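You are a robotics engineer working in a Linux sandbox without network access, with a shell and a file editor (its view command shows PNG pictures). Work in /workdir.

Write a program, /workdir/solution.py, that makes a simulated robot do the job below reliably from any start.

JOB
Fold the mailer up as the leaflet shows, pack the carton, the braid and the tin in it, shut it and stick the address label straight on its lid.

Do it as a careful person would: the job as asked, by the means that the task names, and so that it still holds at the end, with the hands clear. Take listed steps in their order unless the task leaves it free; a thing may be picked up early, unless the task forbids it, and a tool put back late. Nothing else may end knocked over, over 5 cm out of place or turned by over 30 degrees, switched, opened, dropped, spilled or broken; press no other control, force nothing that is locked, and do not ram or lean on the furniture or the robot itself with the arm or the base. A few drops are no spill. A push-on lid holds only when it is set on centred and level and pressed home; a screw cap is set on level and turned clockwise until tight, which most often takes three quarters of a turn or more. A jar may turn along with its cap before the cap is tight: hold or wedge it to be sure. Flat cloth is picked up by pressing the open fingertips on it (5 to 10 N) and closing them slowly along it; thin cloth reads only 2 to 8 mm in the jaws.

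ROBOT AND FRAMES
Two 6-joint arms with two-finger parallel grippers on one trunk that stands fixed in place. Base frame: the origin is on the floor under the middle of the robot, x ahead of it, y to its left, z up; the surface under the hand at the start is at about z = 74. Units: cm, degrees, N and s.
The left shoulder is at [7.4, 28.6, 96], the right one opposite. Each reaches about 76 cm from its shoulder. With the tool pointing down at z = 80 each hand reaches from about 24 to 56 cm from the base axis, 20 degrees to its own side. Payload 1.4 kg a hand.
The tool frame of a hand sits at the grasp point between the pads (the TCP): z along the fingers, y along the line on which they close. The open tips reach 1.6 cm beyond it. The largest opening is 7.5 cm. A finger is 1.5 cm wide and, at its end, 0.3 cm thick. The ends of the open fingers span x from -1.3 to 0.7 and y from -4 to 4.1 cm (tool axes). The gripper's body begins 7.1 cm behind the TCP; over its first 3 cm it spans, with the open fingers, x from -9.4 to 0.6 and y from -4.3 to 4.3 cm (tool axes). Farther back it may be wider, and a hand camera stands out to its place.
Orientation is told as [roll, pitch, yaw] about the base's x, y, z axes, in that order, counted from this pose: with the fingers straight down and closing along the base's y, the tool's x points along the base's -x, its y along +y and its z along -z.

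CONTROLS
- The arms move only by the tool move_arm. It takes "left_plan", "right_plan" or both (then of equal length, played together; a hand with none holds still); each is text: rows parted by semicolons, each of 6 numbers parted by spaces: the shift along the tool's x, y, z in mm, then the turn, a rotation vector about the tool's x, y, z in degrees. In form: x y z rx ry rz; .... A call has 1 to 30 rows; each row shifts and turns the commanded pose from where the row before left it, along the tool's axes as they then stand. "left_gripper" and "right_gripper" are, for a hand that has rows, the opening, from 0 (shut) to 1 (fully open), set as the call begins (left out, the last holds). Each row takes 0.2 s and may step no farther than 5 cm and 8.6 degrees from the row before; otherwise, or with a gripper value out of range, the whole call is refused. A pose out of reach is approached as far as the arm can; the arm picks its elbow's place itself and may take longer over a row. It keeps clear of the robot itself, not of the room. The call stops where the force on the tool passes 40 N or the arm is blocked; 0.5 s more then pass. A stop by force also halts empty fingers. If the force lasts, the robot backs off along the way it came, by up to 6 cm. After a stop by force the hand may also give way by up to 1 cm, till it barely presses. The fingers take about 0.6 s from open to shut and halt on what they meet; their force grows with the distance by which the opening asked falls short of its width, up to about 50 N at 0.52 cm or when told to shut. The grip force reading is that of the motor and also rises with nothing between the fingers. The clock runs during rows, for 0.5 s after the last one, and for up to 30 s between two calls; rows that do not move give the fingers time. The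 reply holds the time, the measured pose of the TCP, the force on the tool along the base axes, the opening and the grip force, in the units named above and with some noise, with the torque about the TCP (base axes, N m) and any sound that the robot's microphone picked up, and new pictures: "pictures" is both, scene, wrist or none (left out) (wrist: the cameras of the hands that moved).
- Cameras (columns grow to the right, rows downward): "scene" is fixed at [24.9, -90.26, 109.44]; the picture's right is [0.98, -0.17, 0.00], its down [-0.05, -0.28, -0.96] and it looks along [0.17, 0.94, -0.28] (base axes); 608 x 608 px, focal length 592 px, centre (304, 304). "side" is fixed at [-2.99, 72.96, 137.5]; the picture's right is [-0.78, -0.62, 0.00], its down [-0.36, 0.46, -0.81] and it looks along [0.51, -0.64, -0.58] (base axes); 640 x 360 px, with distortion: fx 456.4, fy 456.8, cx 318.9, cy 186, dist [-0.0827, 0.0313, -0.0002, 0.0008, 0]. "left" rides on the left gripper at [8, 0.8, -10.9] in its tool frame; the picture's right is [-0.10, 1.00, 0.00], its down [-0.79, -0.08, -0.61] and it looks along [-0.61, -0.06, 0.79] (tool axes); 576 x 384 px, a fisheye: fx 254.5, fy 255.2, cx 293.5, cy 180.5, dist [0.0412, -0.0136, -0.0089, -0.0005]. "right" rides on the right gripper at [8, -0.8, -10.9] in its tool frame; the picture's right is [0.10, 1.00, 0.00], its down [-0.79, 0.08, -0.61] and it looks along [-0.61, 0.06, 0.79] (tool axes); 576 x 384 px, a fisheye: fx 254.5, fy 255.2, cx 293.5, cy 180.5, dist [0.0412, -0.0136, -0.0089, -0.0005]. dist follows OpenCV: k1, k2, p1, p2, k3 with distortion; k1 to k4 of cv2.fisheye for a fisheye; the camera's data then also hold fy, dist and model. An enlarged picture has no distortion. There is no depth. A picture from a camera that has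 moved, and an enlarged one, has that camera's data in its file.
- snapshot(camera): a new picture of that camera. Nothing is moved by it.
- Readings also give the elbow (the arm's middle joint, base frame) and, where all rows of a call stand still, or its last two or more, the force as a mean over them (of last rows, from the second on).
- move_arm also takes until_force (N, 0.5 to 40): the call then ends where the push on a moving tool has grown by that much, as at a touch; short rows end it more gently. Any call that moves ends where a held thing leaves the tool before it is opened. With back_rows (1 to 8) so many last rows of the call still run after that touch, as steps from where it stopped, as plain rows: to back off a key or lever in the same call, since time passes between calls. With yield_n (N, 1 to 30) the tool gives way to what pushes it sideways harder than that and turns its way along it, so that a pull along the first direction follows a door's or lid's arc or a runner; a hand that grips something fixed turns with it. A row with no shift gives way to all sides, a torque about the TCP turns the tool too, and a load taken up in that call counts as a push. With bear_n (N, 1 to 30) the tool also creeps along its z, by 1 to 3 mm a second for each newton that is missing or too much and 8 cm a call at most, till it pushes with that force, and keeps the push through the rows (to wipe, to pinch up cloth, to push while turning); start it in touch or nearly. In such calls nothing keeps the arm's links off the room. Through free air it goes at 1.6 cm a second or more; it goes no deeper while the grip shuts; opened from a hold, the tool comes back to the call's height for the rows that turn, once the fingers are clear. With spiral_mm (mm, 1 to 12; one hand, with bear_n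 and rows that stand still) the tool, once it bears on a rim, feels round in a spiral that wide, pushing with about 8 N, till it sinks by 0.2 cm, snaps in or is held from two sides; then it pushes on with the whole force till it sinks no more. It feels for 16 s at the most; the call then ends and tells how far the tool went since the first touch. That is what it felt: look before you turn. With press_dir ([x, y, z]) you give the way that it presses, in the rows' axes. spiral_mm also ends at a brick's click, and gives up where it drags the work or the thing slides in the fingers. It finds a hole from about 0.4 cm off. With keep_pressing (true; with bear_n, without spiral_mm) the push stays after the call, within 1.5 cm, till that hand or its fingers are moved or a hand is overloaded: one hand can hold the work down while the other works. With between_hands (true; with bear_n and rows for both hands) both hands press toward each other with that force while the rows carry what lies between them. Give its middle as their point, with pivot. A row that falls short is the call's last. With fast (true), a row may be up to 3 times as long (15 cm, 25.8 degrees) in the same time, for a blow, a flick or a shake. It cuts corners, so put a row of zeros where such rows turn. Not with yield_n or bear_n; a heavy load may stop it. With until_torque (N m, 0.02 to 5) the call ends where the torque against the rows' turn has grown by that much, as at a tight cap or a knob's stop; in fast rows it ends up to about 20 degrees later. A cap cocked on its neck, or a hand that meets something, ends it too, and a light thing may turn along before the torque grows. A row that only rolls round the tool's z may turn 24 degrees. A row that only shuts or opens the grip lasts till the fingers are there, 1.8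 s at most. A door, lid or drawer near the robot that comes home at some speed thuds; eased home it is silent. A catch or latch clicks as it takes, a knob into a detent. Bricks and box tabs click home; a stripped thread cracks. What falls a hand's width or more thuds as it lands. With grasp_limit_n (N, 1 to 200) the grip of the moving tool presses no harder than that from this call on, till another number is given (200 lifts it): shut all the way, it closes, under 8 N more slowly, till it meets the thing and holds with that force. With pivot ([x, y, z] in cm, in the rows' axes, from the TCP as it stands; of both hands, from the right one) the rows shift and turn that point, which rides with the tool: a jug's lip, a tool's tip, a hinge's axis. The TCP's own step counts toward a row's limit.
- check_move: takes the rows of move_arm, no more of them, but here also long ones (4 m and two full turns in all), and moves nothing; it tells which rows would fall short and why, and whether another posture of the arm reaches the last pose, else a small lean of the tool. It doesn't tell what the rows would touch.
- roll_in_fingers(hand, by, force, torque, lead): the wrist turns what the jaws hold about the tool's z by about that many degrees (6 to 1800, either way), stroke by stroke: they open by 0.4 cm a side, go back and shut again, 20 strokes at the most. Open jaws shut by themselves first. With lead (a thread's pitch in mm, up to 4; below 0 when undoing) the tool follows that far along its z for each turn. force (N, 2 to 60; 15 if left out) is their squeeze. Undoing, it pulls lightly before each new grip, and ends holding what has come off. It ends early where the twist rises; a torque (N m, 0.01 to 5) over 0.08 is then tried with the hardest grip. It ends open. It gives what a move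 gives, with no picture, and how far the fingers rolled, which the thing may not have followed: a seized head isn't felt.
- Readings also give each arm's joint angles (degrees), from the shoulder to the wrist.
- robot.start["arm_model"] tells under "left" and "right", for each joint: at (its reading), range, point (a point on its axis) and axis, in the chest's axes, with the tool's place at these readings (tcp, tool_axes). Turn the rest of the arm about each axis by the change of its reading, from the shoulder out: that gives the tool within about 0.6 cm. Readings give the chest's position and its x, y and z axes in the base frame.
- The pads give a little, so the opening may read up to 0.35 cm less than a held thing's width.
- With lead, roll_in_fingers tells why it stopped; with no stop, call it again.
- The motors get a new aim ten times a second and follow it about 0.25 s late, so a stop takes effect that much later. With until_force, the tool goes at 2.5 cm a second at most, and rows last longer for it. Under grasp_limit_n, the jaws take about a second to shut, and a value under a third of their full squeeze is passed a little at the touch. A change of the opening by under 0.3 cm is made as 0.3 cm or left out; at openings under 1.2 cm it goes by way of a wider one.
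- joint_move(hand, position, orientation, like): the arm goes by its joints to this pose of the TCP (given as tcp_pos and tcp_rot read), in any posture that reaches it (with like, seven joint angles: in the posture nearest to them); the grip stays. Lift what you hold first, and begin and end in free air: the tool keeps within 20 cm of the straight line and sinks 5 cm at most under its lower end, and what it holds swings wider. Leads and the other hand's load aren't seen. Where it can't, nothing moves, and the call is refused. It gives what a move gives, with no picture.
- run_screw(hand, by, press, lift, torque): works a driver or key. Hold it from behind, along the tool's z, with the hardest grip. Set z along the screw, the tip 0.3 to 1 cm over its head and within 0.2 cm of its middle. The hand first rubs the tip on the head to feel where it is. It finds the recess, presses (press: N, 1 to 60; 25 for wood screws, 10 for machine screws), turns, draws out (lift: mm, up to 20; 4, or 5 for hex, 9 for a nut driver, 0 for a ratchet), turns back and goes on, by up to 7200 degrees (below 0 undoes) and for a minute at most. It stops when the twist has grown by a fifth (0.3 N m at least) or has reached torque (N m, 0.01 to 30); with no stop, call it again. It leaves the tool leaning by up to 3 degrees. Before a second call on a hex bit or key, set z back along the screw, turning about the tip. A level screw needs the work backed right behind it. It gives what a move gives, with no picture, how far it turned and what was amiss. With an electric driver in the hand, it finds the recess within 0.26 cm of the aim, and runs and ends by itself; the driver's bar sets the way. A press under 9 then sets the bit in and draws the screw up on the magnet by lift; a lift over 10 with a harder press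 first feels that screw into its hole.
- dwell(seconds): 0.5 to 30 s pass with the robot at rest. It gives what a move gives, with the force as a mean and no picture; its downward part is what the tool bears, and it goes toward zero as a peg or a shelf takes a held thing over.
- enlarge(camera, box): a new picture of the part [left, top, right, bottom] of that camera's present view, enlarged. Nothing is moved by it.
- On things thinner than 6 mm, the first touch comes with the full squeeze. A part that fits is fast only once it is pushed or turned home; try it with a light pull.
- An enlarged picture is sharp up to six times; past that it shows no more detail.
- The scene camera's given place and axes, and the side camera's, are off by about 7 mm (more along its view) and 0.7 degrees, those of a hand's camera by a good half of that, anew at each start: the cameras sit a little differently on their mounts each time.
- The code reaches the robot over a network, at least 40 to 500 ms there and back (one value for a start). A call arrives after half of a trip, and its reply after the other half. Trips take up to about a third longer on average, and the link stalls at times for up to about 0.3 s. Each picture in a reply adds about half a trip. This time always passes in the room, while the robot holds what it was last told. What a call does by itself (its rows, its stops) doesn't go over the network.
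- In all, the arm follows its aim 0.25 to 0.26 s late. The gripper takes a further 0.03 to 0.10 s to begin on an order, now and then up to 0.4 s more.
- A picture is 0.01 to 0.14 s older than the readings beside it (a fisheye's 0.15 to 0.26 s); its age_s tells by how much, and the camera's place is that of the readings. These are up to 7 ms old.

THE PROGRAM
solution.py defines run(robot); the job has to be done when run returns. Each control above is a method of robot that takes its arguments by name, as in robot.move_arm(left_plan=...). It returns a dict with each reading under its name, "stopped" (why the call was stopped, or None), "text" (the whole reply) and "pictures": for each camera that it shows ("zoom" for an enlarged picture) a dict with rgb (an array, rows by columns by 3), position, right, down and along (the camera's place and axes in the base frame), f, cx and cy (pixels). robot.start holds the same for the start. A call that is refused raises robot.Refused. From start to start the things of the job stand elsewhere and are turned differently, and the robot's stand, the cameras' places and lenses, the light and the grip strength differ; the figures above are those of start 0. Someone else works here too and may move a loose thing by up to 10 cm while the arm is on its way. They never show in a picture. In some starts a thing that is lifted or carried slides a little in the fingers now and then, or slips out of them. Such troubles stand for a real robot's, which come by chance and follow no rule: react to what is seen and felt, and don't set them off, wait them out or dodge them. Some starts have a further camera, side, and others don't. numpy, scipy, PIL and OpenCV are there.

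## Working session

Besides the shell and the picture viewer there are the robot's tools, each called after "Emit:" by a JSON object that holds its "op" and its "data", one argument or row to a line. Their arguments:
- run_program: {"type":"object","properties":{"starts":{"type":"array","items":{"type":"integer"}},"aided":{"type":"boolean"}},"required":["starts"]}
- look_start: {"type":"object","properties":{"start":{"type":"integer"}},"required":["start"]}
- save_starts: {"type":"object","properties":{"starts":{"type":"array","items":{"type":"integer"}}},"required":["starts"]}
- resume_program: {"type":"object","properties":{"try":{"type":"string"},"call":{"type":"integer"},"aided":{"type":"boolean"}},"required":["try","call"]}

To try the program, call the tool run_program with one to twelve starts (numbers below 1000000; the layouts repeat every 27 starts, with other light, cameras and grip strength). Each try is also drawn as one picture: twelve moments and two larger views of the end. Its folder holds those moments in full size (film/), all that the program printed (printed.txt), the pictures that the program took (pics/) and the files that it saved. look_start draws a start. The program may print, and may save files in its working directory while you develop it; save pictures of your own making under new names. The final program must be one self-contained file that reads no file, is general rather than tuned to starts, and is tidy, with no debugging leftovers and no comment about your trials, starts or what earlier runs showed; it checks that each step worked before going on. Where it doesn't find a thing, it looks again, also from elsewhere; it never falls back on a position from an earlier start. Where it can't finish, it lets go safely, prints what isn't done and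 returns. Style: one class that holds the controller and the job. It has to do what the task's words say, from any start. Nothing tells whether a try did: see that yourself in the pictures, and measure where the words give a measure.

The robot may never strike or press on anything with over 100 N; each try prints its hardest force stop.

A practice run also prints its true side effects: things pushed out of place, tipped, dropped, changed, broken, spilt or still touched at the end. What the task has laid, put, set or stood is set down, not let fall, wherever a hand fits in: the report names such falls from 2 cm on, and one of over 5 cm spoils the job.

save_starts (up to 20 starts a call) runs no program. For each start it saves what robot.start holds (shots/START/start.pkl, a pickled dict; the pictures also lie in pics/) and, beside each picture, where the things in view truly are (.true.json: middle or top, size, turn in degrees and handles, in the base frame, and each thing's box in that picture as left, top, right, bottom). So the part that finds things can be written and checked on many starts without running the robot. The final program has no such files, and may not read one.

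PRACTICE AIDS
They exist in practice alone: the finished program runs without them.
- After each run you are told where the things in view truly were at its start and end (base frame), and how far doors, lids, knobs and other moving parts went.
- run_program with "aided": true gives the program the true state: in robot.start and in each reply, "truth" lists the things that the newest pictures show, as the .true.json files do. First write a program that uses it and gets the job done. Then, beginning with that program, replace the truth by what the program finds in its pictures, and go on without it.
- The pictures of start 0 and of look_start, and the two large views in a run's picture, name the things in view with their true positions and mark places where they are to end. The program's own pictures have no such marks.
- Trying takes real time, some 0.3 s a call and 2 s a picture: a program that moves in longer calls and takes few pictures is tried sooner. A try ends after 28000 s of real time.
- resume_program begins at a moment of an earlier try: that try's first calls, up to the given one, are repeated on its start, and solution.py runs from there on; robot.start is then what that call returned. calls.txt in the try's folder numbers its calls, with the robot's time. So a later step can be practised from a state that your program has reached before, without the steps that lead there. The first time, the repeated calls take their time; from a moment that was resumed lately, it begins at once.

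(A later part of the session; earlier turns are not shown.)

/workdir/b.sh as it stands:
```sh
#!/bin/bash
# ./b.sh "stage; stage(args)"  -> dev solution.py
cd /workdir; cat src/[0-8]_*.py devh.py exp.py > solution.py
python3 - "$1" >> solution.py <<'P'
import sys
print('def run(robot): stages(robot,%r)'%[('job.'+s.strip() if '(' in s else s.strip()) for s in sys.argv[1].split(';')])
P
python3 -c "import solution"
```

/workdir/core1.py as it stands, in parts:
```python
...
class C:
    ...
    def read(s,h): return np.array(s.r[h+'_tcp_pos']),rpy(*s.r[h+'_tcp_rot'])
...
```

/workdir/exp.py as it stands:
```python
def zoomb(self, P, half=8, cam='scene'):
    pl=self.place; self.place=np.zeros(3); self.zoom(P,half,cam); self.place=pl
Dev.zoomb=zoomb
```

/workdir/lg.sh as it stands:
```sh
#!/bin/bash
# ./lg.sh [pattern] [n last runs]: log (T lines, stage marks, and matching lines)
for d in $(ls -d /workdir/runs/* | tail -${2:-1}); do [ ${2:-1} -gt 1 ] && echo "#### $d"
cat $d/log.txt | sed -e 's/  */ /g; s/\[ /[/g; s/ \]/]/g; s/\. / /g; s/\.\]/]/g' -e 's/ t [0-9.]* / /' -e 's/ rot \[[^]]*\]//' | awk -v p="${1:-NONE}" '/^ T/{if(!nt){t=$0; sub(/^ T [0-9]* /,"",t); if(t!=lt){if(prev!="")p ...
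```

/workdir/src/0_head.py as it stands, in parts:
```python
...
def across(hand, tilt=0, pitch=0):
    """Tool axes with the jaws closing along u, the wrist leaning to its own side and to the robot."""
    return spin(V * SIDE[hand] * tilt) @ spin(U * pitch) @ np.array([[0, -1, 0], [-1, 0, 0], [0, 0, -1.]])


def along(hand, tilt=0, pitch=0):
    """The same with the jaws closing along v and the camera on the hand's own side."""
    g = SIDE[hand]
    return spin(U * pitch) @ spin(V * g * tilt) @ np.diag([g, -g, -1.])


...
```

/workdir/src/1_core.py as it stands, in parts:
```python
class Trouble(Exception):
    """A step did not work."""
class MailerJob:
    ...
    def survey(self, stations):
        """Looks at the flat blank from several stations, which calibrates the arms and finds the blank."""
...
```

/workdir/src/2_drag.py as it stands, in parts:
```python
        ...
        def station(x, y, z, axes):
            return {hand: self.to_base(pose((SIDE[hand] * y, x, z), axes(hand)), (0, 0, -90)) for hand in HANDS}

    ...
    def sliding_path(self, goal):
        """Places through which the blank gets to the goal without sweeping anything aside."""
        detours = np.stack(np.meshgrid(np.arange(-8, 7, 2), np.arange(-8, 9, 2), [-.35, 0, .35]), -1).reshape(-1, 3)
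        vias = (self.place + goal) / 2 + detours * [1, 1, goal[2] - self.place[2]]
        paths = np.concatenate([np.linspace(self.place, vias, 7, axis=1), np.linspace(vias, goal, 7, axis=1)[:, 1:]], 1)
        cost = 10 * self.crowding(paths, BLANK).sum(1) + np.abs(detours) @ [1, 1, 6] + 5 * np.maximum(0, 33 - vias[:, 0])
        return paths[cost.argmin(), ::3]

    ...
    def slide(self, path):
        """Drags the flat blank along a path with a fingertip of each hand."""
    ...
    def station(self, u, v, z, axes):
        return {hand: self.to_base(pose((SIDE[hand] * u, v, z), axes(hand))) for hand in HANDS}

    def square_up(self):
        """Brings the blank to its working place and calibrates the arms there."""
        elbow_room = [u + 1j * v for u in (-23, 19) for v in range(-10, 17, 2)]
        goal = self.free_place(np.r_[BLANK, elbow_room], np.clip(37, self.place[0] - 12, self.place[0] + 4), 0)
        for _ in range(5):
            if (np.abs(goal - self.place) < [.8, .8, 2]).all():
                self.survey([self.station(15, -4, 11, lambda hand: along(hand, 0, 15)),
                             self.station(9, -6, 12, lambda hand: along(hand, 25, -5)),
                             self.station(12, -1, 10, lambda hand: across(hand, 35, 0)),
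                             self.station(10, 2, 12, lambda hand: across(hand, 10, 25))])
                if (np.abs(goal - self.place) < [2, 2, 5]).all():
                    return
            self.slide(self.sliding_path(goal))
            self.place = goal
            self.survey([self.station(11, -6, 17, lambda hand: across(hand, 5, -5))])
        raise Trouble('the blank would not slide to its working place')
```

```bash
cd /workdir; grep -v "== cal" runs/071_start3/log.txt | sed -n 18,52p | sed -e 's/  */ /g' | cut -c1-150; grep -n "== cal" runs/071_start3/log.txt | sed -e 's/.*\] \[/[/' 
```

```text
12 l t 18.0 aim [-9.33 0.23 1.3 ] err [-0.18 -0.05 0.17] rot [ 0.2 0.3 -0.3] F [-0. -2. 2.] g 0.0 42.0 
12 r t 18.0 aim [9.33 3.77 1.3 ] err [0.02 0.26 0.01] rot [0.3 0.2 0.1] F [ 1. -0. 2.] g 0.0 45.0 
13 l t 20.5 aim [-9.33 0.23 0.2 ] err [-0.11 -0.97 -0.33] rot [-1.4 0. -0.1] F [-2. 6. 14.] g 0.0 41.4 
13 r t 20.5 aim [9.33 3.77 0.2 ] err [-0.06 0.72 0.1 ] rot [ 1.4 -0.1 -0.1] F [ 3. -2. 10.] g 0.0 45.1 
14 l t 22.2 aim [-8.97 -3.48 0.2 ] err [ 0.13 -0.75 -0.25] rot [-1.1 -0.8 0.6] F [-4. 8. 17.] g 0.0 41.0 
14 r t 22.2 aim [7.11 6.64 0.2 ] err [-0.52 0.89 0.1 ] rot [ 2. 1. -0.3] F [ 6. -5. 9.] g 0.0 45.8 
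15 l t 24.9 aim [-8.97 -3.48 8.3 ] err [-0.02 -0.18 -0.1 ] rot [-0.3 -0.3 0.3] F [ 0. 1. -3.] g 0.0 41.5 
15 r t 24.9 aim [7.11 6.64 8.3 ] err [ 0.03 0. -0.13] rot [-0. -0. -0.2] F [-0. 1. -3.] g 0.0 44.9 
16 l t 26.5 aim [-11. -6. 17.] err [ 0.11 -0.12 0.02] rot [ 0.1 -0.4 -0.1] F [1. 3. 0.] g 7.49 0.1 
16 r t 26.5 aim [11. -6. 17.] err [-0.1 0.12 -0.25] rot [0.2 0.6 0.3] F [-2. 5. 0.] g 7.49 0.1 
 T 17 [[36.5, 1.2, 74.2], -94.0, 0]
 T 18 [[36.5, 1.2, 74.2], -94.0, 0]
19 l t 30.2 aim [-9.49 1.6 1.3 ] err [-0.3 -0.17 0.27] rot [0.1 0.5 0.5] F [1. 1. 1.] g 0.0 43.7 
19 r t 30.2 aim [9.49 2.4 1.3 ] err [-0.04 0.19 0.2 ] rot [ 0.4 -0.2 -0.4] F [ 1. -2. 3.] g 0.0 43.1 
20 l t 32.5 aim [-9.49 1.6 0.2 ] err [-0.35 -0.4 -0.21] rot [-0.5 0.2 0.3] F [-0. 1. 13.] g 0.0 44.3 
20 r t 32.5 aim [9.49 2.4 0.2 ] err [0.11 0.34 0.04] rot [ 0.4 -0.3 -0.4] F [ 4. -8. 7.] g 0.0 43.3 
21 l t 34.2 aim [-9.64 1.07 0.2 ] err [-0.17 0.02 -0.21] rot [ 0.5 -0.1 0.2] F [-2. 6. 15.] g 0.0 43.7 
21 r t 34.2 aim [9.21 3.48 0.2 ] err [0.16 0.21 0.02] rot [ 0.1 -0.7 -0.4] F [ 2. -6. 7.] g 0.0 43.4 
22 l t 36.7 aim [-9.64 1.07 8.3 ] err [-0.14 -0.19 -0.17] rot [-0.2 0. 0.1] F [-2. -4. -1.] g 0.0 43.9 
22 r t 36.7 aim [9.21 3.48 8.3 ] err [-0.07 0.11 0.02] rot [-0.4 -0.1 -0.1] F [ 0. 1. -3.] g 0.0 43.2 
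23 l t 38.5 aim [-11. -6. 17.] err [ 0.05 -0.18 -0.08] rot [-0.3 -0.3 -0.2] F [-2. -2. -2.] g 7.49 0.1 
23 r t 38.5 aim [11. -6. 17.] err [-0.07 0.02 0.15] rot [-0.1 0.3 0.1] F [-2. 2. -0.] g 7.49 0.0 
 T 24 [[36.5, 1.1, 74.2], -94.0, 0]
 T 25 [[36.5, 1.1, 74.2], -94.0, 0]
26 l t 42.3 aim [-9.49 1.62 1.3 ] err [-0.13 -0.18 0.35] rot [0.3 0.3 0.4] F [ 1. -1. 2.] g 0.0 41.3 
26 r t 42.3 aim [9.49 2.38 1.3 ] err [0.17 0.04 0.21] rot [ 0.2 -0.5 -0.2] F [-0. -0. 2.] g 0.0 43.8 
27 l t 44.6 aim [-9.49 1.62 0.2 ] err [-0.28 -0.43 -0.2 ] rot [-0.9 0.3 0.2] F [ 2. 5. 14.] g 0.0 41.6 
27 r t 44.6 aim [9.49 2.38 0.2 ] err [0.22 0.32 0. ] rot [ 0.2 -0.5 -0.4] F [-0. -4. 8.] g 0.0 44.8 
28 l t 46.3 aim [-9.67 1.09 0.2 ] err [-0.12 0.01 -0.21] rot [ 0.1 -0.1 0.2] F [ 1. 5. 13.] g 0.0 41.1 
28 r t 46.3 aim [9.19 3.35 0.2 ] err [ 0.48 -0.57 -0.01] rot [-1.5 -1.3 -0.4] F [ 3. -9. 10.] g 0.0 44.1 
29 l t 48.8 aim [-9.67 1.09 8.3 ] err [-0.01 0.02 -0.06] rot [-0.2 0. 0.1] F [-1. 0. -3.] g 0.0 41.7 
29 r t 48.8 aim [9.19 3.35 8.3 ] err [ 0.02 0.13 -0.14] rot [-0.4 0.1 -0.3] F [-1. 0. -2.] g 0.0 44.7 
30 l t 50.4 aim [-11. -6. 17.] err [-0.04 0. 0.03] rot [-0.4 -0. -0.1] F [ 0. 1. -2.] g 7.49 0.2 
30 r t 50.4 aim [11. -6. 17.] err [-0.09 -0.01 -0.01] rot [ 0. 0.2 -0. ] F [-1. 5. -1.] g 7.49 0.0 
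 T 31 [[36.6, 1.2, 74.2], -94.0, 0]
[  37.19    0.71 -111.46]
[  37.24    0.74 -111.3    36.72    0.98  -94.86]
[  37.25    0.75 -111.27   36.72    0.98  -94.83   36.77    0.94  -94.55]
[  37.24    0.76 -111.24   36.7     1.    -94.8    36.75    0.95  -94.51   36.79    0.98  -94.32]
[  37.25    0.74 -111.23   36.72    0.97  -94.79   36.77    0.92  -94.51   36.81    0.96  -94.31   36.85    1.02  -94.06]
[  37.26    0.74 -111.23   36.72    0.97  -94.79   36.77    0.93  -94.51   36.81    0.96  -94.31   36.86    1.02  -94.07   36.86    0.99  -94.01]
```

```bash
cd /workdir; python3 - <<'E'
p='src/2_drag.py'; s=open(p).read()
old=s[s.index("        for _ in range(5):\n            if (np.abs(goal"):s.index("        raise Trouble('the blank would not slide")]
new='''        near, slack = np.array([1, 1, 3]), np.array([.4, .4, 4])
        for attempt in range(7):
            if (np.abs(goal - self.place) < near * (1 + (attempt > 3))).all():
                self.survey([self.station(15, -4, 11, lambda hand: along(hand, 0, 15)),
                             self.station(9, -6, 12, lambda hand: along(hand, 25, -5)),
                             self.station(12, -1, 10, lambda hand: across(hand, 35, 0)),
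                             self.station(10, 2, 12, lambda hand: across(hand, 10, 25))])
                if (np.abs(goal - self.place) < 2.5 * near).all():
                    return
            self.slide(self.sliding_path(goal + np.clip(goal - self.place, -slack, slack)))
            self.place = goal
            self.survey([self.station(11, -6, 17, lambda hand: across(hand, 5, -5))])
'''
s=s.replace(old,new); open(p,'w').write(s)
E
./b.sh "$(cat stages1.txt)"
```

```text
(no output)
```

Emit:
{"op": "run_program", "data": {
  "starts": [3,8],
  "aided": true
}}

```text
start 3: the program ran to its end; ended at 131 s after 76 calls; force stops 0; side effects: parcel is still touched; picture: runs/072_start3/film.png
truly, at the start (base frame, cm): mailer middle [37.0, 0.9, 74.1], turned -111.0 degrees; carton middle [28.5, -33.3, 75.2], turned -82.0 degrees; mailer inside top [37.4, 0.8, 74.3], turned -111.0 degrees; braid middle [36.7, -32.6, 75.2], turned -89.0 degrees; tin middle [45.0, -31.8, 75.2], turned -77.0 degrees; address label middle [35.5, 46.3, 81.5], turned -120.0 degrees; label feeder middle [39.0, 44.2, 77.7], turned -120.0 degrees; mailer right inner wall middle [29.5, -18.6, 74.1], turned to 0.0 degrees (shut 90.0, open 0.0); mailer right wall top middle [30.9, -14.9, 74.1], turned to 0.0 degrees (shut 90.0, open 0.0); order tray middle [36.7, -32.6, 74.6], turned -85.0 degrees; mailer right outer wall middle [32.3, -11.2, 74.1], turned to -0.0 degrees (shut 90.0, open 0.0); mailer right back ear middle [41.0, -12.7, 74.1], turned to 0.0 degrees (shut 90.0, open 0.0); mailer right front ear middle [24.9, -6.5, 74.1], turned to -0.0 degrees (shut 90.0, open 0.0); mailer left inner wall middle [44.4, 20.4, 74.1], turned to 0.0 degrees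 (shut 90.0, open 0.0); mailer right lid wing middle [49.3, -15.4, 74.1], turned to 0.0 degrees (shut 90.0, open 0.0); mailer left front ear middle [32.9, 14.6, 74.1], turned to -0.0 degrees (shut 90.0, open 0.0)
truly, at the end (base frame, cm): mailer middle [35.8, 1.2, 74.1], turned -91.0 degrees; carton middle [28.5, -33.3, 75.2], turned -82.0 degrees; mailer inside top [36.2, 1.2, 74.3], turned -91.0 degrees; braid middle [36.7, -32.6, 75.2], turned -89.0 degrees; tin middle [45.0, -31.8, 75.2], turned -77.0 degrees; address label middle [35.5, 46.3, 81.5], turned -120.0 degrees; mailer right front ear middle [26.9, -9.8, 74.6], turned to 0.0 degrees (shut 90.0, open 0.0); mailer left back ear middle [44.7, 9.9, 76.4], turned to 91.4 degrees (shut 90.0, open 0.0); mailer front wall middle [27.1, 1.4, 74.7], turned to 8.2 degrees (shut 90.0, open 0.0); mailer back wall middle [44.6, 1.0, 74.1], turned to 0.0 degrees (shut 90.0, open 0.0); mailer left outer wall middle [36.1, 14.2, 74.2], turned to 0.0 degrees (shut 90.0, open 0.0); mailer left wall top middle [36.2, 18.2, 74.2], turned to 0.0 degrees (shut 90.0, open 0.0); mailer left front ear middle [27.5, 12.7, 74.6], turned to 0.0 degrees (shut 90.0, open 0.0); mailer right outer wall middle [35.5, -11.8, 74.2], turned to 0.0 degrees (shut 90.0, open 0.0); mailer right back ear middle [44.2, -7.9, 76.4], turned to 92.7 degrees (shut 90.0, open 0.0); mailer lid middle [53.2, 0.8, 74.1], turned to -0.0 degrees (shut 90.0, open 0.0)
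truly, parts that move: mailer right inner wall turns from 90 (shut) to 0 (open) degrees: 0 at the start, 0 to 0 on the way, -0 at the end; mailer right wall top turns from 90 (shut) to 0 (open) degrees: 0 at the start, 0 to 0 on the way, 0 at the end; mailer right outer wall turns from 90 (shut) to 0 (open) degrees: -0 at the start, -0 to -0 on the way, 0 at the end; mailer right back ear turns from 90 (shut) to 0 (open) degrees: 0 at the start, 0 to 172 on the way, 92.7 at the end; mailer right front ear turns from 90 (shut) to 0 (open) degrees: -0 at the start, -0 to -0 on the way, 0 at the end; mailer left inner wall turns from 90 (shut) to 0 (open) degrees: 0 at the start, 0 to 0 on the way, 0 at the end; mailer right lid wing turns from 90 (shut) to 0 (open) degrees: 0 at the start, 0 to 0 on the way, 0 at the end; mailer left front ear turns from 90 (shut) to 0 (open) degrees: -0 at the start, -0 to -0 on the way, 0 at the end

start 8: the program ran to its end; ended at 327 s after 159 calls; force stops 1, the hardest at 40 N; side effects: parcel left back ear is still touched; parcel right roll is still touched; picture: runs/072_start8/film.png
truly, at the start (base frame, cm): mailer middle [45.6, -2.4, 74.1], turned -133.0 degrees; carton middle [43.1, -43.1, 75.2], turned -88.0 degrees; mailer inside top [45.9, -2.6, 74.3], turned -133.0 degrees; braid middle [51.3, -43.2, 75.2], turned -95.0 degrees; tin middle [59.6, -43.4, 75.2], turned -83.0 degrees; address label middle [44.3, 27.4, 81.5], turned -69.0 degrees; label feeder middle [48.1, 28.9, 77.7], turned -69.0 degrees; mailer left front ear middle [46.9, 11.8, 74.1], turned to -0.0 degrees (shut 90.0, open 0.0); order tray middle [51.3, -43.2, 74.6], turned -91.0 degrees; mailer front wall middle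 [39.2, 3.6, 74.1], turned to 0.0 degrees (shut 90.0, open 0.0); mailer right inner wall middle [31.4, -17.6, 74.1], turned to 0.0 degrees (shut 90.0, open 0.0)
truly, at the end (base frame, cm): mailer middle [37.8, -2.4, 74.2], turned -89.0 degrees; carton middle [43.1, -43.1, 75.2], turned -88.0 degrees; mailer inside top [38.2, -2.4, 74.3], turned -89.0 degrees; braid middle [51.3, -43.2, 75.2], turned -95.0 degrees; tin middle [59.6, -43.4, 75.2], turned -83.0 degrees; address label middle [44.3, 27.4, 81.5], turned -69.0 degrees; mailer right outer wall middle [37.9, -11.8, 77.8], turned to 89.9 degrees (shut 90.0, open 0.0); mailer right inner wall middle [37.9, -11.1, 78.1], turned to 109.1 degrees (shut 90.0, open 0.0); mailer left back ear middle [40.5, 6.5, 77.7], turned to 91.0 degrees (shut 90.0, open 0.0); mailer right front ear middle [34.8, -11.5, 77.8], turned to 89.5 degrees (shut 90.0, open 0.0); mailer right back ear middle [40.8, -11.4, 77.6], turned to 89.5 degrees (shut 90.0, open 0.0); mailer right wall top middle [37.9, -11.5, 81.6], turned to 69.7 degrees (shut 90.0, open 0.0); mailer left front ear middle [34.6, 6.3, 77.8], turned to 95.4 degrees (shut 90.0, open 0.0); mailer left outer wall middle [37.6, 10.6, 74.3], turned to 0.3 degrees (shut 90.0, open 0.0); mailer left lid wing middle [42.7, 8.5, 86.4], turned to 0.2 degrees (shut 90.0, open 0.0); mailer left wall top middle [37.6, 14.6, 74.3], turned to 0.0 degrees (shut 90.0, open 0.0)
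truly, parts that move: mailer left front ear turns from 90 (shut) to 0 (open) degrees: -0 at the start, -36 to 172 on the way, 95.4 at the end; mailer front wall turns from 90 (shut) to 0 (open) degrees: 0 at the start, 0 to 149 on the way, 86.7 at the end; mailer right inner wall turns from 90 (shut) to 0 (open) degrees: 0 at the start, 0 to 109.9 on the way, 109.1 at the end; mailer right wall top turns from 90 (shut) to 0 (open) degrees: 0 at the start, 0 to 98.6 on the way, 69.7 at the end; mailer right outer wall turns from 90 (shut) to 0 (open) degrees: -0 at the start, -0 to 90.5 on the way, 89.9 at the end; mailer right back ear turns from 90 (shut) to 0 (open) degrees: 0 at the start, 0 to 172 on the way, 89.5 at the end; mailer right lid wing turns from 90 (shut) to 0 (open) degrees: 0 at the start, 0 to 0.1 on the way, 0.1 at the end; mailer right front ear turns from 90 (shut) to 0 (open) degrees: -0 at the start, -36 to 172 on the way, 89.5 at the end
```

```bash
cd /workdir; ./lg.sh "NONE" 2 | grep -v "== cal" | cut -c1-200
```

```text
#### /workdir/runs/072_start3
== look_around from call 0 real 0
2 r aim [13 30 25] err [-0.06 -0.18 0] F [3 -4 -3] g 7.49 0.0 
 T 3 [[37.0, 0.9, 74.1], -111.0, 0]
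== square_up from call 11 real 19
== goal [37 1 -90] [0]
16 r aim [11 -6 17] err [-0.02 0.06 -0.3] F [1 -1 -2] g 7.49 0.1 
 T 17 [[36.2, 1.4, 74.2], -91.0, 0]
== job.crease_back_ear('right') from call 31 real 63
40 r aim [3.69 8.2 2] err [0.14 0.03 0.11] F [1 -1 8] g 4.48 0.0 
 T 41 rbe=172.0 [[36.2, 1.2, 74.2], -91.0, 0]
43 l aim [-2.5 7.5 9.2] err [0.24 0.07 -0.1] F [-1 -2 -2] g 0.0 43.3 
 T 44 rbe=92.7 [[36.2, 1.2, 74.1], -91.0, 0]
== loc 0.67 [36.31 1.2 -91.52] {'right back ear': 84}
== agree 0.91
== job.crease_back_ear('left') from call 46 real 107
55 l aim [-3.69 8.2 2] err [-0.11 -0.01 0] F [-0 0 5] g 4.45 0.1 
 T 56 lbe=172.0 rbe=92.7 [[36.2, 1.3, 74.2], -91.0, 0]
58 r aim [2.5 7.5 9.2] err [-0.08 0.04 -0.06] F [0 -0 -2] g 0.0 43.9 
 T 59 lbe=91.5 rbe=92.7 [[36.2, 1.3, 74.2], -91.0, 0]
== loc 0.59 [36.3 0.92 -91.5] {'left back ear': 84}
== agree 0.88
== stand_front_wall from call 61 real 152
75 r aim [5.39 1.56 4.94] err [-0.88 -12.73 -2.12] F [-2 2 -2] g 4.48 0.2 righarm can: row 4 (row 4: the arm would meet the robot's body; short by 0.8 cm and 
75 l aim [-4 2.5 0.2] err [-0.16 -0.08 -0.2] F [-0 3 20] g 0.0 43.5 righarm can: row 4 (row 4: the arm would meet the robot's body; short by 0.8 cm and 
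ERR Trouble('a move was cut short: out of reach') stand_front_wall:1055 work:755 move:721 drive:1686 drive:698
 T 76 fw=8.2 lbe=91.4 rbe=92.7 [[35.8, 1.2, 74.1], -91.0, 0]
== end at call 76 real 189
#### /workdir/runs/072_start8
== look_around from call 0 real 0
2 r aim [13 30 25] err [-0.01 -0.02 -0.05] F [2 -3 1] g 7.49 0.2 
 T 3 [[45.6, -2.4, 74.1], -133.0, 0]
== square_up from call 11 real 19
== goal [37 -3 -90] [0]
16 r aim [11 -6 17] err [-0.32 -0.07 -0.11] F [-1 3 -1] g 7.49 0.2 
 T 17 [[38.5, -3.8, 74.2], -100.0, 0]
23 r aim [11 -6 17] err [-0.21 0.15 -0.18] F [-2 4 -0] g 7.49 0.2 
 T 24 [[36.8, -3.2, 74.2], -91.0, 0]
== job.crease_back_ear('right') from call 38 real 95
47 r aim [3.69 8.2 2] err [0.16 -0.06 0.03] F [2 -3 8] g 4.48 0.1 
 T 48 rbe=172.0 [[36.8, -3.4, 74.2], -91.0, 0]
50 l aim [-2.5 7.5 9.2] err [0.06 0.04 -0.27] F [-0 -0 -2] g 0.0 38.0 
 T 51 rbe=93.1 [[36.8, -3.4, 74.2], -91.0, 0]
== loc 0.73 [36.45 -3.09 -91.03] {'right back ear': 89}
== agree 0.94
== job.crease_back_ear('left') from call 53 real 143
62 l aim [-3.69 8.2 2] err [-0.25 -0.18 -0.04] F [-1 0 7] g 4.44 0.1 
 T 63 lbe=172.0 rbe=93.1 [[36.7, -3.2, 74.2], -91.0, 0]
65 r aim [2.5 7.5 9.2] err [0.1 0.04 -0.23] F [-0 1 -3] g 0.0 42.8 
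 T 66 lbe=93.2 rbe=93.1 [[36.7, -3.2, 74.1], -91.0, 0]
== loc 0.59 [36.5 -3.07 -91.03] {'left back ear': 90}
== agree 0.94
== stand_front_wall from call 68 real 187
82 l aim [-4 2.5 0.2] err [-0.22 -0.79 -0.47] F [-3 6 23] g 0.0 42.9 
 T 84 fw=149.0 lbe=93.1 lfe=-36.0 rbe=93.1 rfe=-36.0 [[36.8, -3.3, 74.1], -91.0, 0]
86 l aim [-4 2.5 9.2] err [0.15 -0.14 0.07] F [4 6 -1] g 0.0 43.3 
 T 87 fw=89.0 lbe=93.1 lfe=-18.5 rbe=93.1 rfe=-18.5 [[36.8, -3.3, 74.1], -91.0, 0]
== loc 0.69 [36.44 -3.32 -90.95] {'front': 88}
== agree 0.91
== job.crease_front_ear('left') from call 91 real 270
101 r aim [3.46 -5.71 10.6] err [-0.17 0.25 -0.21] F [1 0 -4] g 3.04 0.0 
 T 102 fw=87.4 lbe=93.1 lfe=95.5 rbe=93.0 rfe=-18.5 [[36.7, -3.3, 74.2], -91.0, 0]
== loc 0.84 [36.45 -3.03 -91.26] {'front': 86, 'left front ear': 93}
== agree 0.91
== job.crease_front_ear('right') from call 104 real 315
114 l aim [-3.46 -5.71 10.6] err [-0.24 -0.05 -0.29] F [0 -0 -3] g 3.04 0.0 
 T 115 fw=86.6 lbe=93.0 lfe=95.5 rbe=93.0 rfe=94.9 [[36.8, -3.3, 74.2], -91.0, 0]
== loc 0.82 [36.35 -3.2 -90.5] {'front': 87, 'right front ear': 99}
== agree 0.96
== raise_back_wall from call 117 real 358
122 l aim [-9 8.36 3.99] err [-0.02 -0.09 -0.17] F [1 0 9] g 0.21 55.8 
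 T 123 bw=35.4 lbe=89.9 lfe=95.4 rbe=93.0 rfe=94.9 [[36.8, -3.2, 74.1], -90.0, 0]
128 r aim [9 5.04 4.26] err [-0.29 0.12 0.05] F [2 -3 10] g 0.21 56.4 
 T 129 bw=71.4 lbe=89.7 lfe=95.4 rbe=89.1 rfe=94.9 [[36.9, -3.3, 74.1], -91.0, 0]
134 l aim [-9 3.56 3.67] err [0.06 -0.09 -0.19] F [2 1 4] g 0.21 56.4 
 T 135 bw=88.6 lbe=89.9 lfe=95.4 rbe=89.1 rfe=94.9 [[37.0, -3.3, 74.2], -91.0, 0]
137 r aim [14 -3 16] err [-0.13 0.23 0.08] F [1 -3 -1] g 3.01 0.2 
 T 138 bw=89.0 fw=86.6 lbe=89.5 lfe=95.4 [[37.0, -3.3, 74.2], -91.0, 0]
== loc 0.78 [36.84 -3.02 -90.42] {'front': 70, 'lid': 4}
== agree 0.90
== job.roll_side('right') from call 139 real 435
143 r aim [18.52 0.4 9.19] err [0.07 0.27 -0.2] F [2 1 -2] g 0.0 42.4 
 T 144 bw=89.4 fw=86.6 lbe=90.8 lfe=95.4 riw=9.7 row=33.4 rwt=10.6 [[37.5, -2.3, 74.2], -89.0, 0]
147 l aim [-8.82 3.09 3.67] err [-0.27 -0.16 -0.41] F [-7 -1 10] g 0.21 56.4 
 T 148 lbe=91.1 lfe=95.4 rbe=94.2 rfe=94.8 riw=11.5 row=90.5 rwt=33.9 [[37.5, -2.5, 74.1], -89.0, 0]
== job.lock_side('right') from call 149 real 473
151 r aim [7 0.4 1.6] err [-0.53 0.37 0.24] F [-0 0 4] g 5.42 0.4 
 T 152 fw=86.7 lbe=90.8 lfe=95.4 rbe=94.0 rfe=93.6 riw=49.3 row=90.2 rwt=98.6 [[37.5, -2.5, 74.1], -90.0, 0]
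154 r aim [8.8 0.4 1.5] err [-0.73 0.41 0.22] F [-3 1 3] g 0.91 22.9 
 T 155 lbe=90.8 lfe=95.4 rbe=89.5 rfe=89.5 riw=109.8 row=89.9 rwt=70.3 [[37.5, -2.5, 74.1], -90.0, 0]
158 r aim [9 1.76 1.64] err [-0.97 -0.07 0.56] F [1 -1 4] g 1.44 2.1 stopped in row 1 (right hand): the force on the tool passed 
ERR Trouble('a move was cut short: stopped in row 1 (right hand): the force on the tool passed its limit at 40 N (the readings are from after the stop); the commanded pose is now the measured one') lo
 T 159 lbe=91.0 lfe=95.4 rbe=89.5 rfe=89.5 riw=109.1 row=89.9 rwt=69.7 [[37.8, -2.4, 74.2], -89.0, 0]
== end at call 159 real 509
```

```bash
cd /workdir; tail -22 runs/072_start8/log.txt | sed -e 's/  */ /g' | cut -c1-170; echo; grep -n -A28 "lock_side('right')" runs/061_start2/log.txt | sed -e 's/  */ /g' | cut -c1-170 | head -40; ls runs/072_start8/pics | tail -5
```

```text
142 l t 302.8 aim [-8.82 3.09 3.67] err [-0.72 -0.21 -0.51] rot [0.2 0.2 1.9] F [-3. -5. 19.] g 0.21 56.1 
143 r t 304.8 aim [18.52 0.4 9.19] err [ 0.07 0.27 -0.2 ] rot [ 0.1 -0.3 0. ] F [ 2. 1. -2.] g 0.0 42.4 
 T 144 bw=89.4 fw=86.6 lbe=90.8 lfe=95.4 riw=9.7 row=33.4 rwt=10.6 [[37.5, -2.3, 74.2], -89.0, 0]
145 r t 306.6 aim [19.63 0.4 8.07] err [ 0. 0.23 -0.04] rot [-0. 0. -0.4] F [ 0. -2. 0.] g 5.42 0.0 
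146 r t 309.1 aim [12.09 0.4 8.94] err [0.06 0.15 0.19] rot [ 0.1 -0.1 -0. ] F [2. 0. 3.] g 5.42 0.2 
147 r t 311.2 aim [8.9 0.4 8.61] err [ 0.38 0.35 -0.08] rot [ 0.5 -0.8 -0.5] F [ 5. -4. 3.] g 5.42 0.1 
147 l t 311.2 aim [-8.82 3.09 3.67] err [-0.27 -0.16 -0.41] rot [ 0.3 -0.3 1.6] F [-7. -1. 10.] g 0.21 56.4 
 T 148 lbe=91.1 lfe=95.4 rbe=94.2 rfe=94.8 riw=11.5 row=90.5 rwt=33.9 [[37.5, -2.5, 74.1], -89.0, 0]
== job.lock_side('right') from call 149 real 473
150 r t 314.6 aim [7.26 0.4 6.85] err [-0.1 0.39 0.28] rot [ 0.9 0.1 -0.3] F [ 3. -3. 3.] g 5.42 0.1 
150 l t 314.6 aim [-8.82 3.09 3.67] err [-0.52 -0.2 -0.55] rot [0.3 0.1 1.5] F [-4. -6. 18.] g 0.21 56.3 
151 r t 317.0 aim [7. 0.4 1.6] err [-0.53 0.37 0.24] rot [ 0.3 1.4 -0.3] F [-0. 0. 4.] g 5.42 0.4 
 T 152 fw=86.7 lbe=90.8 lfe=95.4 rbe=94.0 rfe=93.6 riw=49.3 row=90.2 rwt=98.6 [[37.5, -2.5, 74.1], -90.0, 0]
153 r t 318.9 aim [8.1 0.4 1.5] err [-0.91 0.4 0.25] rot [ 0.5 1.9 -0.3] F [-4. -1. 3.] g 2.83 5.8 
154 r t 321.0 aim [8.8 0.4 1.5] err [-0.73 0.41 0.22] rot [0.6 1.5 0.1] F [-3. 1. 3.] g 0.91 22.9 
 T 155 lbe=90.8 lfe=95.4 rbe=89.5 rfe=89.5 riw=109.8 row=89.9 rwt=70.3 [[37.5, -2.5, 74.1], -90.0, 0]
156 r t 323.3 aim [9. 1.76 2.14] err [-0.6 -0.34 0.03] rot [-1.4 1.4 0.3] F [-1. -4. 12.] g 1.78 0.6 
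157 r t 325.4 aim [9. 1.76 1.64] err [-0.51 -0.44 0.17] rot [-1. 1.4 0.8] F [ 0. -11. 29.] g 1.78 0.3 
158 r t 326.5 aim [9. 1.76 1.64] err [-0.97 -0.07 0.56] rot [-0.1 2.4 1.6] F [ 1. -1. 4.] g 1.44 2.1 stopped in row 1 (right hand): the force on the tool passed 
ERR Trouble('a move was cut short: stopped in row 1 (right hand): the force on the tool passed its limit at 40 N (the readings are from after the stop); the commanded pos
 T 159 lbe=91.0 lfe=95.4 rbe=89.5 rfe=89.5 riw=109.1 row=89.9 rwt=69.7 [[37.8, -2.4, 74.2], -89.0, 0]
== end at call 159 real 509

14:== job.lock_side('right') from call 147 real 36
15-148 r t 324.2 aim [7.26 0.4 6.85] err [0.02 0.21 0.17] rot [ 0.6 0.5 -0.2] F [ 4. -3. 2.] g 5.34 0.1 
16-148 l t 324.2 aim [-9. 3.56 3.67] err [-0.34 -0.02 -0.34] rot [ 0.7 -0.2 0.2] F [-0. -1. 14.] g 0.2 57.2 
17-149 r t 326.6 aim [7. 0.4 1.6] err [-0.42 0.19 0.34] rot [ 0.5 1.5 -0.2] F [-1. 1. 2.] g 5.37 0.2 
18- T 150 fw=86.5 lbe=89.3 lfe=100.2 rbe=94.2 rfe=94.3 riw=47.3 row=90.3 rwt=97.7 [[36.7, 10.5, 74.1], -89.0, 0]
19-152 r t 330.6 aim [8.1 0.4 1.5] err [-0.52 0.27 0.22] rot [ 0.6 1.5 -0.1] F [-4. 0. 2.] g 2.81 2.5 
20-153 r t 332.8 aim [8.8 0.4 1.5] err [-0.34 0.26 0.22] rot [0.5 0.6 0.6] F [-3. 1. 2.] g 0.9 36.7 
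21- T 154 bw=85.8 lbe=89.0 lfe=100.2 rbe=89.5 rfe=89.5 riw=109.4 row=89.9 rwt=70.7 [[36.6, 10.4, 74.1], -88.0, 0]
22-155 r t 335.2 aim [9. 1.76 2.14] err [-0.24 -0.36 -0.24] rot [-1.1 1. 0.5] F [ 1. -0. -1.] g 1.77 0.6 
23-156 r t 337.3 aim [9. 1.76 1.64] err [-0.12 -0.2 -0.1 ] rot [-0.3 1.1 0.4] F [-1. -3. 17.] g 1.77 0.1 
24-157 r t 340.1 aim [9. 1.76 1.64] err [-0.29 -0.19 -0.17] rot [-0.5 0.7 1.5] F [-2. -3. 12.] g 0.9 31.8 
25- T 158 bw=85.8 lbe=87.9 lfe=100.2 rbe=89.5 rfe=89.5 riw=105.2 row=89.8 rwt=75.0 [[36.7, 10.3, 74.1], -87.0, 0]
26-159 r t 342.4 aim [9. 1.76 1.64] err [-0.41 -0.22 -0.21] rot [-0.4 1.3 1.2] F [-3. -2. 13.] g 2.38 0.1 
27-160 r t 343.9 aim [9. 1.76 1.64] err [-0.23 -0.16 -0.05] rot [-0.6 0.7 0.3] F [ 3. -3. 1.] g 2.38 0.1 
28-161 r t 346.4 aim [ 9. 0.26 10.14] err [ 0. -0.09 -0.17] rot [-0.5 -0.2 0.1] F [ 2. -0. -3.] g 2.99 0.0 
29-162 r t 350.2 aim [ 8.8 -0. 8.51] err [ 0.18 -0.01 0.35] rot [ 0.1 -0.2 -0.1] F [0. 0. 2.] g 0.0 12.3 
30-163 r t 353.0 aim [ 8.8 -0. 7.61] err [ 0.31 -0.27 -0.34] rot [-0.3 -1. 0.1] F [-0. -1. 18.] g 0.0 12.1 click
31- T 164 lbe=87.6 lfe=100.2 rbe=89.4 rfe=89.5 riw=94.1 row=89.6 rwt=85.3 [[36.7, 10.2, 74.1], -86.0, 0]
32-165 r t 358.4 aim [13. -1. 13.] err [ 0.16 -0.07 -0.15] rot [-0.7 -0.2 0.4] F [-3. 2. -1.] g 0.0 12.0 
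33-== change_hands from call 166 real 124
34-167 r t 361.1 aim [ 9. -1.1 11. ] err [ 0. -0.29 0.15] rot [-0.6 0. 0.4] F [1. 0. 2.] g 4.0 0.0 
35-168 r t 363.1 aim [9. 0.4 3. ] err [ 0.18 -0.21 0.07] rot [ 0.2 -0.3 -0.3] F [-2. 0. 2.] g 4.0 0.1 
36-169 r t 365.3 aim [9. 0.4 3. ] err [-0.19 -0.25 0.08] rot [ 0.2 -0.2 1.5] F [-2. -0. 1.] g 0.87 58.4 
37-170 l t 367.0 aim [-9. 3.56 3.67] err [-0.12 0.13 0.01] rot [ 0.1 -0.2 0.4] F [-1. -1. -0.] g 0.2 57.9 
38-171 l t 370.5 aim [-13. -3. 16.] err [-0.09 -0.07 -0.17] rot [-0.8 0.2 0.1] F [-1. -3. -1.] g 2.99 0.0 
39- T 172 bw=86.3 fw=88.5 lfe=100.2 rbe=89.4 rfe=89.4 riw=94.7 row=89.7 rwt=85.7 [[36.9, 10.1, 74.3], -88.0, 1]
40-== loc 0.80 [ 37.56 10.64 -87.12] {'lid': -3}
41-== goal [ 37.5 -1. -90. ] [0.]
42-173 r t 374.4 aim [20.63 -0.7 3. ] err [0.08 0.24 0.05] rot [ 0.6 -0. 0.2] F [-2. 2. -0.] g 0.87 58.0 
185_right.png
188_right.json
188_right.png
193_zoom.json
193_zoom.png
```

```bash
cd /workdir; cat mock.py | cut -c1-220; cat mk.sh
```

```text
"""kinematic mock: catches python errors and unreachable poses"""
from dv import truth
import pickle,sys
exec(open('solution.py').read())
class Mock:
    Refused=RuntimeError
    def __init__(s,st): s.start=st; s.r={k:v for k,v in st.items() if k not in('pictures','arm_model')}; s.t=0; s.trace=[]
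    def move_arm(s,**k):
        for h in HANDS:
            if h+'_gripper' in k: assert 0<=k[h+'_gripper']<=1; s.r[h+'_finger_gap']=k[h+'_gripper']*7.5
        P={}
        for h in HANDS:
            p=np.array(s.r[h+'_tcp_pos']); R=Rotation.from_euler('xyz',s.r[h+'_tcp_rot'],degrees=True).as_matrix()*[-1,1,-1]; P[h]=[(p,R)]
            if h+'_plan' not in k: continue
            rows=np.array([r.split() for r in k[h+'_plan'].split(';')],float); n=len(rows); q=np.array(s.r[h+'_joint angles'])[JOINTS]
            assert n<=30 and np.linalg.norm(rows[:,:3],axis=1).max()<=50 and np.linalg.norm(rows[:,3:],axis=1).max()<=8.6,rows
            for r in rows: p=p+R@r[:3]/10; R=R@spin(r[3:]); P[h].append((p,R)); q=s.job.inverse(h,p,R,q)[0]
            s.r[h+'_tcp_pos']=list(p); s.r[h+'_tcp_rot']=list(Rotation.from_matrix(R*[-1,1,-1]).as_euler('xyz',degrees=True)); s.r[h+'_joint angles']=list(np.insert(q,2,0))
        s.t+=.2*n+.5; s.r['t']=round(s.t,1); s.r['text']=''; s.trace.append((P,{h:s.r[h+'_finger_gap'] for h in HANDS},s.job.place.copy(),dict(s.job.angles),[f'{f.name}:{f.lineno}' for f in traceback.extract_stack() if f
    def dwell(s,**k): return dict(s.r)
for _n in dir(Dev):
    if _n[0]=='x': setattr(MailerJob,_n,getattr(Dev,_n))
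def rect(c,sz,yaw): return np.array([np.array(c)[:2]+(spin(Z*yaw)@[a*sz[0]/2,b*sz[1]/2,0])[:2] for a,b in ((1,1),(1,-1),(-1,-1),(-1,1))])
class MJ(MailerJob):
    def peek(s,*a): pass
    def zoom(s,*a,**k): pass
    def log(s,*a): pass
    def zoomb(s,*a): pass
    def view(s,h): return None
    def survey(s,stations):
        for st in stations: s.drive({h:[st[h]] for h in HANDS},{h:7.5 for h in HANDS},step=4)
    def measure(s,hands,name,c,*a,**k): s.angles[name]=90; return 90
    def locate(s,*a,**k): return 1
    def listen(s,r): s.reply=r; s.clicks+=1
    def gap(s,h): return 1
    def find_mailer(s,*a): pass
    def look(s,*a): pass
    def sight_good(s,name): t=s.T[name]; return np.r_[t['centre'][:2],t['yaw']+90 if name!='tin' else 0]
    def holds_good(s,name): return True
    def lies_in_box(s,name,floor):
        L=[s.hover('right',p,along('right')) for p in ((10,-7,13),(0,-2,13))]; s.drive({'right': s.swing('right', s.aside('right', 10, -7, 13))}); s.go('right', *L, grip=OPENING); s.go('right',L[0], s.aside('right',15,-6
    def view(s,h): return s
    def roomy_place(s,*a):
        t=time.time(); r=super().roomy_place(*a); s.note=getattr(s,'note','')+f' <{r[0]} {r[1]:.1f} {time.time()-t:.0f}s>'; return r
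    def plan_label(s,l):
        n=s.note; t=time.time(); r=super().plan_label(l); s.note=n+f' L{r[:3]}{r[3] if (r[3]!=s.place).any() else ""} {time.time()-t:.0f}s'; return r
def likeliest(views,place,angles,name,c): return c[-1]
def find_label(j,near,height,reach=16): l=j.T['address label']; return (np.r_[l['centre'][:2],l['yaw']] if reach==16 else j.place),1
def find_held_label(*a): return np.zeros(2),1
def make(n):
    st=pickle.load(open(f'shots/{n}/start.pkl','rb')); r=Mock(st); j=MJ(r); r.job=j; T=truth(n); m=T['mailer']; l=T['address label']; tr=T.get('order tray')
    if tr is None:
        cs=np.array([T[k]['centre'] for k in ('carton','braid','tin') if k in T]); d=cs[0]-cs[-1]; tr=dict(centre=cs.mean(0),yaw=np.degrees(np.arctan2(d[1],d[0]))+90)
    j.tray=rect(tr['centre'],(15,27),tr['yaw']); j.feeder=rect(l['centre']+spin(Z*l['yaw'])@[0,4.05,0],(12,11.8),l['yaw']); j.place=np.array([*m['centre'][:2],m['yaw']]); j.T=T
    for h in HANDS:
        p,R,_=j.to_base(pose((SIDE[h]*20,33,21),across(h)),(0,0,-90)); r.r[h+'_tcp_pos']=list(p); r.r[h+'_tcp_rot']=[0,0,0]; r.r[h+'_joint angles']=list(np.insert(j.inverse(h,p,R)[0],2,0))
    j.reply=dict(r.r); j.command={h:j.reading(h) for h in HANDS}; j.aim={h:j.where(h) for h in HANDS}; return j

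from scipy.spatial import cKDTree
def seg(a,b,st=.5): a,b=np.array(a,float),np.array(b,float); return np.linspace(a,b,int(np.linalg.norm(b-a)/st)+2)
def finger():
    Pn=[]
    for z in np.r_[np.arange(1.55,-6.3,-.5),-6.3]:
        x0=np.interp(-z,[-1.55,2.6,4.2,5.2],[-.6,-4.3,-6.5,-9.4]); t=np.interp(-z,[-1.55,1.2,5.3],[.2,.65,2.3]); t2=.2+(t-.2)*.4
        Pn+=[seg([.7,0,z],[x0,0,z]),seg([.7,0,z],[.7,t,z]),seg([.7,t,z],[max(x0,-2),t,z]),seg([max(x0,-2),t,z],[x0,t2,z])]
    return np.vstack(Pn)
FING=finger()
def boxpts(lo,hi,st=.8):
    g=np.stack(np.meshgrid(*[np.linspace(a,b,int((b-a)/st)+2) for a,b in zip(lo,hi)]),-1).reshape(-1,3)
    return g[(np.isclose(g,lo)|np.isclose(g,hi)).any(1)]
def cyl(a,b,r,st=1.):
    a,b=np.array(a,float),np.array(b,float); d=unit(b-a); u=unit(np.cross(d,[.3,.5,.81])); v=np.cross(d,u); t=np.linspace(0,6.283,int(6.283*r/st)+4)
    ring=np.cos(t)[:,None]*u+np.sin(t)[:,None]*v
    return np.vstack([(seg(a,b,st)[:,None]+r*ring).reshape(-1,3)]+[e+r*.5*ring for e in (a,b)])
PLATE=boxpts([-9.4,-4.3,-8.7],[.7,4.3,-6.3]); BODY=cyl([-4.4,0,-8.7],[-4.4,0,-19],2.9)
CAM={h:np.r_[boxpts([7,-.8*SIDE[h]-1.3,-13.5],[10,-.8*SIDE[h]+1.3,-10.4]),cyl([-2,0,-12],[8,-.8*SIDE[h],-12],.5)] for h in HANDS}
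def parts(j,h,p,R,gap,q0=None):
    q,e=j.inverse(h,p,R,q0); _,_,A,Pt=j.forward(h,q); f=lambda X:p+X@R.T; w=p+R@[-4.4,0,-16.6]; r=j.arms[h]['range']
    return dict(f1=f(FING+[0,gap/2,0]),f2=f(FING*[1,-1,1]-[0,gap/2,0]),plate=f(PLATE),body=f(BODY),cam=f(CAM[h]),motor=cyl(w,w+unit(Pt[4]-w)*8.5,2.9),wrist=cyl(w+unit(Pt[4]-w)*4,Pt[3],2.8),fore=cyl(Pt[3],Pt[2],3.5,2)),q,
def boxd(X,c,yaw,half): return np.linalg.norm(np.maximum(0,np.abs((X-c)@spin(Z*yaw))-half),axis=1).min()
def pdist(X,k,T):
    R,t=T[k]; Y=(X-t)@R; poly=np.array(PANELS[k][3],float); a=poly; b=np.roll(poly,-1,0); d=b-a; L=(d*d).sum(1)+1e-9
    w=Y[:,None,:2]-a; s=np.clip((w*d).sum(2)/L,0,1); e=np.linalg.norm(w-s[...,None]*d,axis=2).min(1)
    cr=d[:,0]*w[...,1]-d[:,1]*w[...,0]; ins=(cr>=-1e-9).all(1)|(cr<=1e-9).all(1)
    return np.where(ins,np.abs(Y[:,2])-.15,np.hypot(e,np.maximum(0,np.abs(Y[:,2])-.15)))
def room(j,H):
    l=j.T['address label']; B=spin(Z*l['yaw']); out=[]
    (c,sz,a)=cv2.minAreaRect(np.float32(j.tray))
    for h,(P,q,m) in H.items():
        out.append(('joint',m.min()/3,f'{h[0]}{m.argmin()}'))
        for n,X in P.items():
            out+=[('feeder',min(boxd(X,l['centre']+B@[0,4.05,-3.75],l['yaw'],[6,5.9,3.75]),boxd(X,l['centre'],l['yaw'],[3,4.25,0])),h[0]+n),('tray',boxd(X,[*c,75],a,[sz[0]/2,sz[1]/2,1]),h[0]+n),('beam',boxd(X,[0,0,85.75]
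            if n not in('f1','f2'): out.append(('table',X[:,2].min()-74,h[0]+n))
    if len(H)==2:
        A,Bb=[np.vstack(list(H[h][0].values())) for h in HANDS]; d,i=cKDTree(A).query(Bb,distance_upper_bound=4); k=d.argmin()
        nm=lambda h,i:list(H[h][0])[np.searchsorted(np.cumsum([len(x) for x in H[h][0].values()]),i,'right')]
        if d[k]<4: out.append(('hands',d[k]-1,nm('left',i[k])+'-'+nm('right',k)))
    return out
def audit(j,lim=1.5,every=3):
    """worst clearances of the moves since the last audit"""
    worst={}; qs={h:None for h in HANDS}
    for (P,gap,place,A,ci) in j.robot.trace:
        n=max(map(len,P.values()))
        for k in sorted(set(list(range(1,n,every))+[n-1])):
            H={h:parts(j,h,*P[h][min(k,len(P[h])-1)],gap[h],qs[h]) for h in HANDS}; qs={h:H[h][1] for h in HANDS}
            rs=room(j,H)
            if A.get('left outer') and not any(x in ci for x in('shift_box','turn_box','shut_lid')):
                T=panel_frames(A); o,B=frame_of(place)
                for h in HANDS:
                    for n2,X in H[h][0].items():
                        X=(X-o)@B; X=X[(np.abs(X[:,0])<17)&(np.abs(X[:,1])<8)&(X[:,2]<27)]
                        if len(X) and not(n2 in('f1','f2') and any(x in ci for x in('lid','wing','label','let_go','set_box'))):
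                            rs+=[('box',pdist(X,k2,T).min()+1,h[0]+n2+'-'+k2) for k2 in PANELS]
            for w,d,n_ in rs:
                if w=='tray' and n_ in('rf1','rf2') and 'pick_good' in ci or w=='feeder' and n_ in('lf1','lf2') and 'pick_label' in ci: continue
                if d<worst.get(w,(lim,))[0]: worst[w]=(d,n_,ci)
    j.robot.trace=[]; return ' '.join(f'{w}:{d:.1f}({n}@{c})' for w,(d,n,c) in worst.items())
def check(j,A,poses,lim=.6,skip=()):
    """poses: hand -> (p,R,w,gap) in the mailer frame"""
    T=panel_frames(A); o,B=frame_of(j.place); H={h:parts(j,h,*j.to_base(ps[:3])[:2],ps[3]) for h,ps in poses.items()}
    out=[f'{w}:{d:.1f}({n})' for w,d,n in room(j,H) if d<1.5]
    for h in H:
        for n,X in H[h][0].items():
            for k in PANELS:
                d=pdist((X-o)@B,k,T).min()
                if d<lim and k not in skip: out.append(f'{h[0]}.{n}-{k} {d:.1f}')
    return ', '.join(out)
def draw(j,A,poses,s=7):
    T=panel_frames(A); ims=[]; o_,B=frame_of(j.place)
    X={h:(np.vstack(list(parts(j,h,*j.to_base(ps[:3])[:2],ps[3])[0].values()))-o_)@B for h,ps in poses.items()}
    for M,o in (([[1,0,0],[0,0,-1]],(200,300)),([[0,1,0],[0,0,-1]],(200,300)),([[1,0,0],[0,-1,0]],(200,190))):
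        im=np.full((330,400,3),255,np.uint8); pr=lambda Y:np.int32(Y@np.array(M).T*s+o)
        for h,Y in X.items():
            q=pr(Y); q=q[(q[:,0]>=0)&(q[:,0]<400)&(q[:,1]>=0)&(q[:,1]<330)]; im[q[:,1],q[:,0]]=(200,0,0) if h=='left' else (0,130,0)
        for k in PANELS: R,t=T[k]; cv2.polylines(im,[pr(np.c_[PANELS[k][3],np.zeros(len(PANELS[k][3]))]@R.T+t)],True,(0,90,220))
        ims.append(im)
    cv2.imwrite('/workdir/v/m.png',np.hstack(ims))
def dry(args):
    n,names=args; j=make(n); o=f'{n}'
    for name in names:
        quiet=name.startswith('-'); name=name.lstrip('-')
        try: exec('j.'+name+('' if '(' in name else '()'))
        except Trouble as e: o+=f' [{name}] '+str(e)+' '+' '.join(f'{f.name}:{f.lineno}' for f in traceback.extract_tb(e.__traceback__)[2:]); break
        if name=='square_up': o+=f' {j.place}'
        if quiet: j.robot.trace=[]
        else: a=audit(j); o+=f' [{name[:22]}] '+a if a else ''
    return o+getattr(j,'note','')+f' t={j.robot.t:.0f}'
if __name__=='__main__':
    from multiprocessing import Pool
    ns=eval(sys.argv[2]) if len(sys.argv)>2 else range(27)
    for o in Pool(2).map(dry,[(n,[x.strip() for x in sys.argv[1].split(';')]) for n in ns]): print(o)
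#!/bin/bash
# mock of the stages after folding
cd /workdir; export OMP_NUM_THREADS=1 OPENBLAS_NUM_THREADS=1; ./b.sh "$(cat stages1.txt)"; Q=$(sed -e 's/look_around; //; s/; /; -/g; s/^/-/' stages0.txt)
python3 mock.py "$Q; ${2:-set_box_aside; pack; crease_wings; shut_lid; stick_label}" "$1" | sed -e 's/  */ /g; s/\[ /[/g; s/ \]/]/g; s/\. / /g; s/\.\]/]/g'
```

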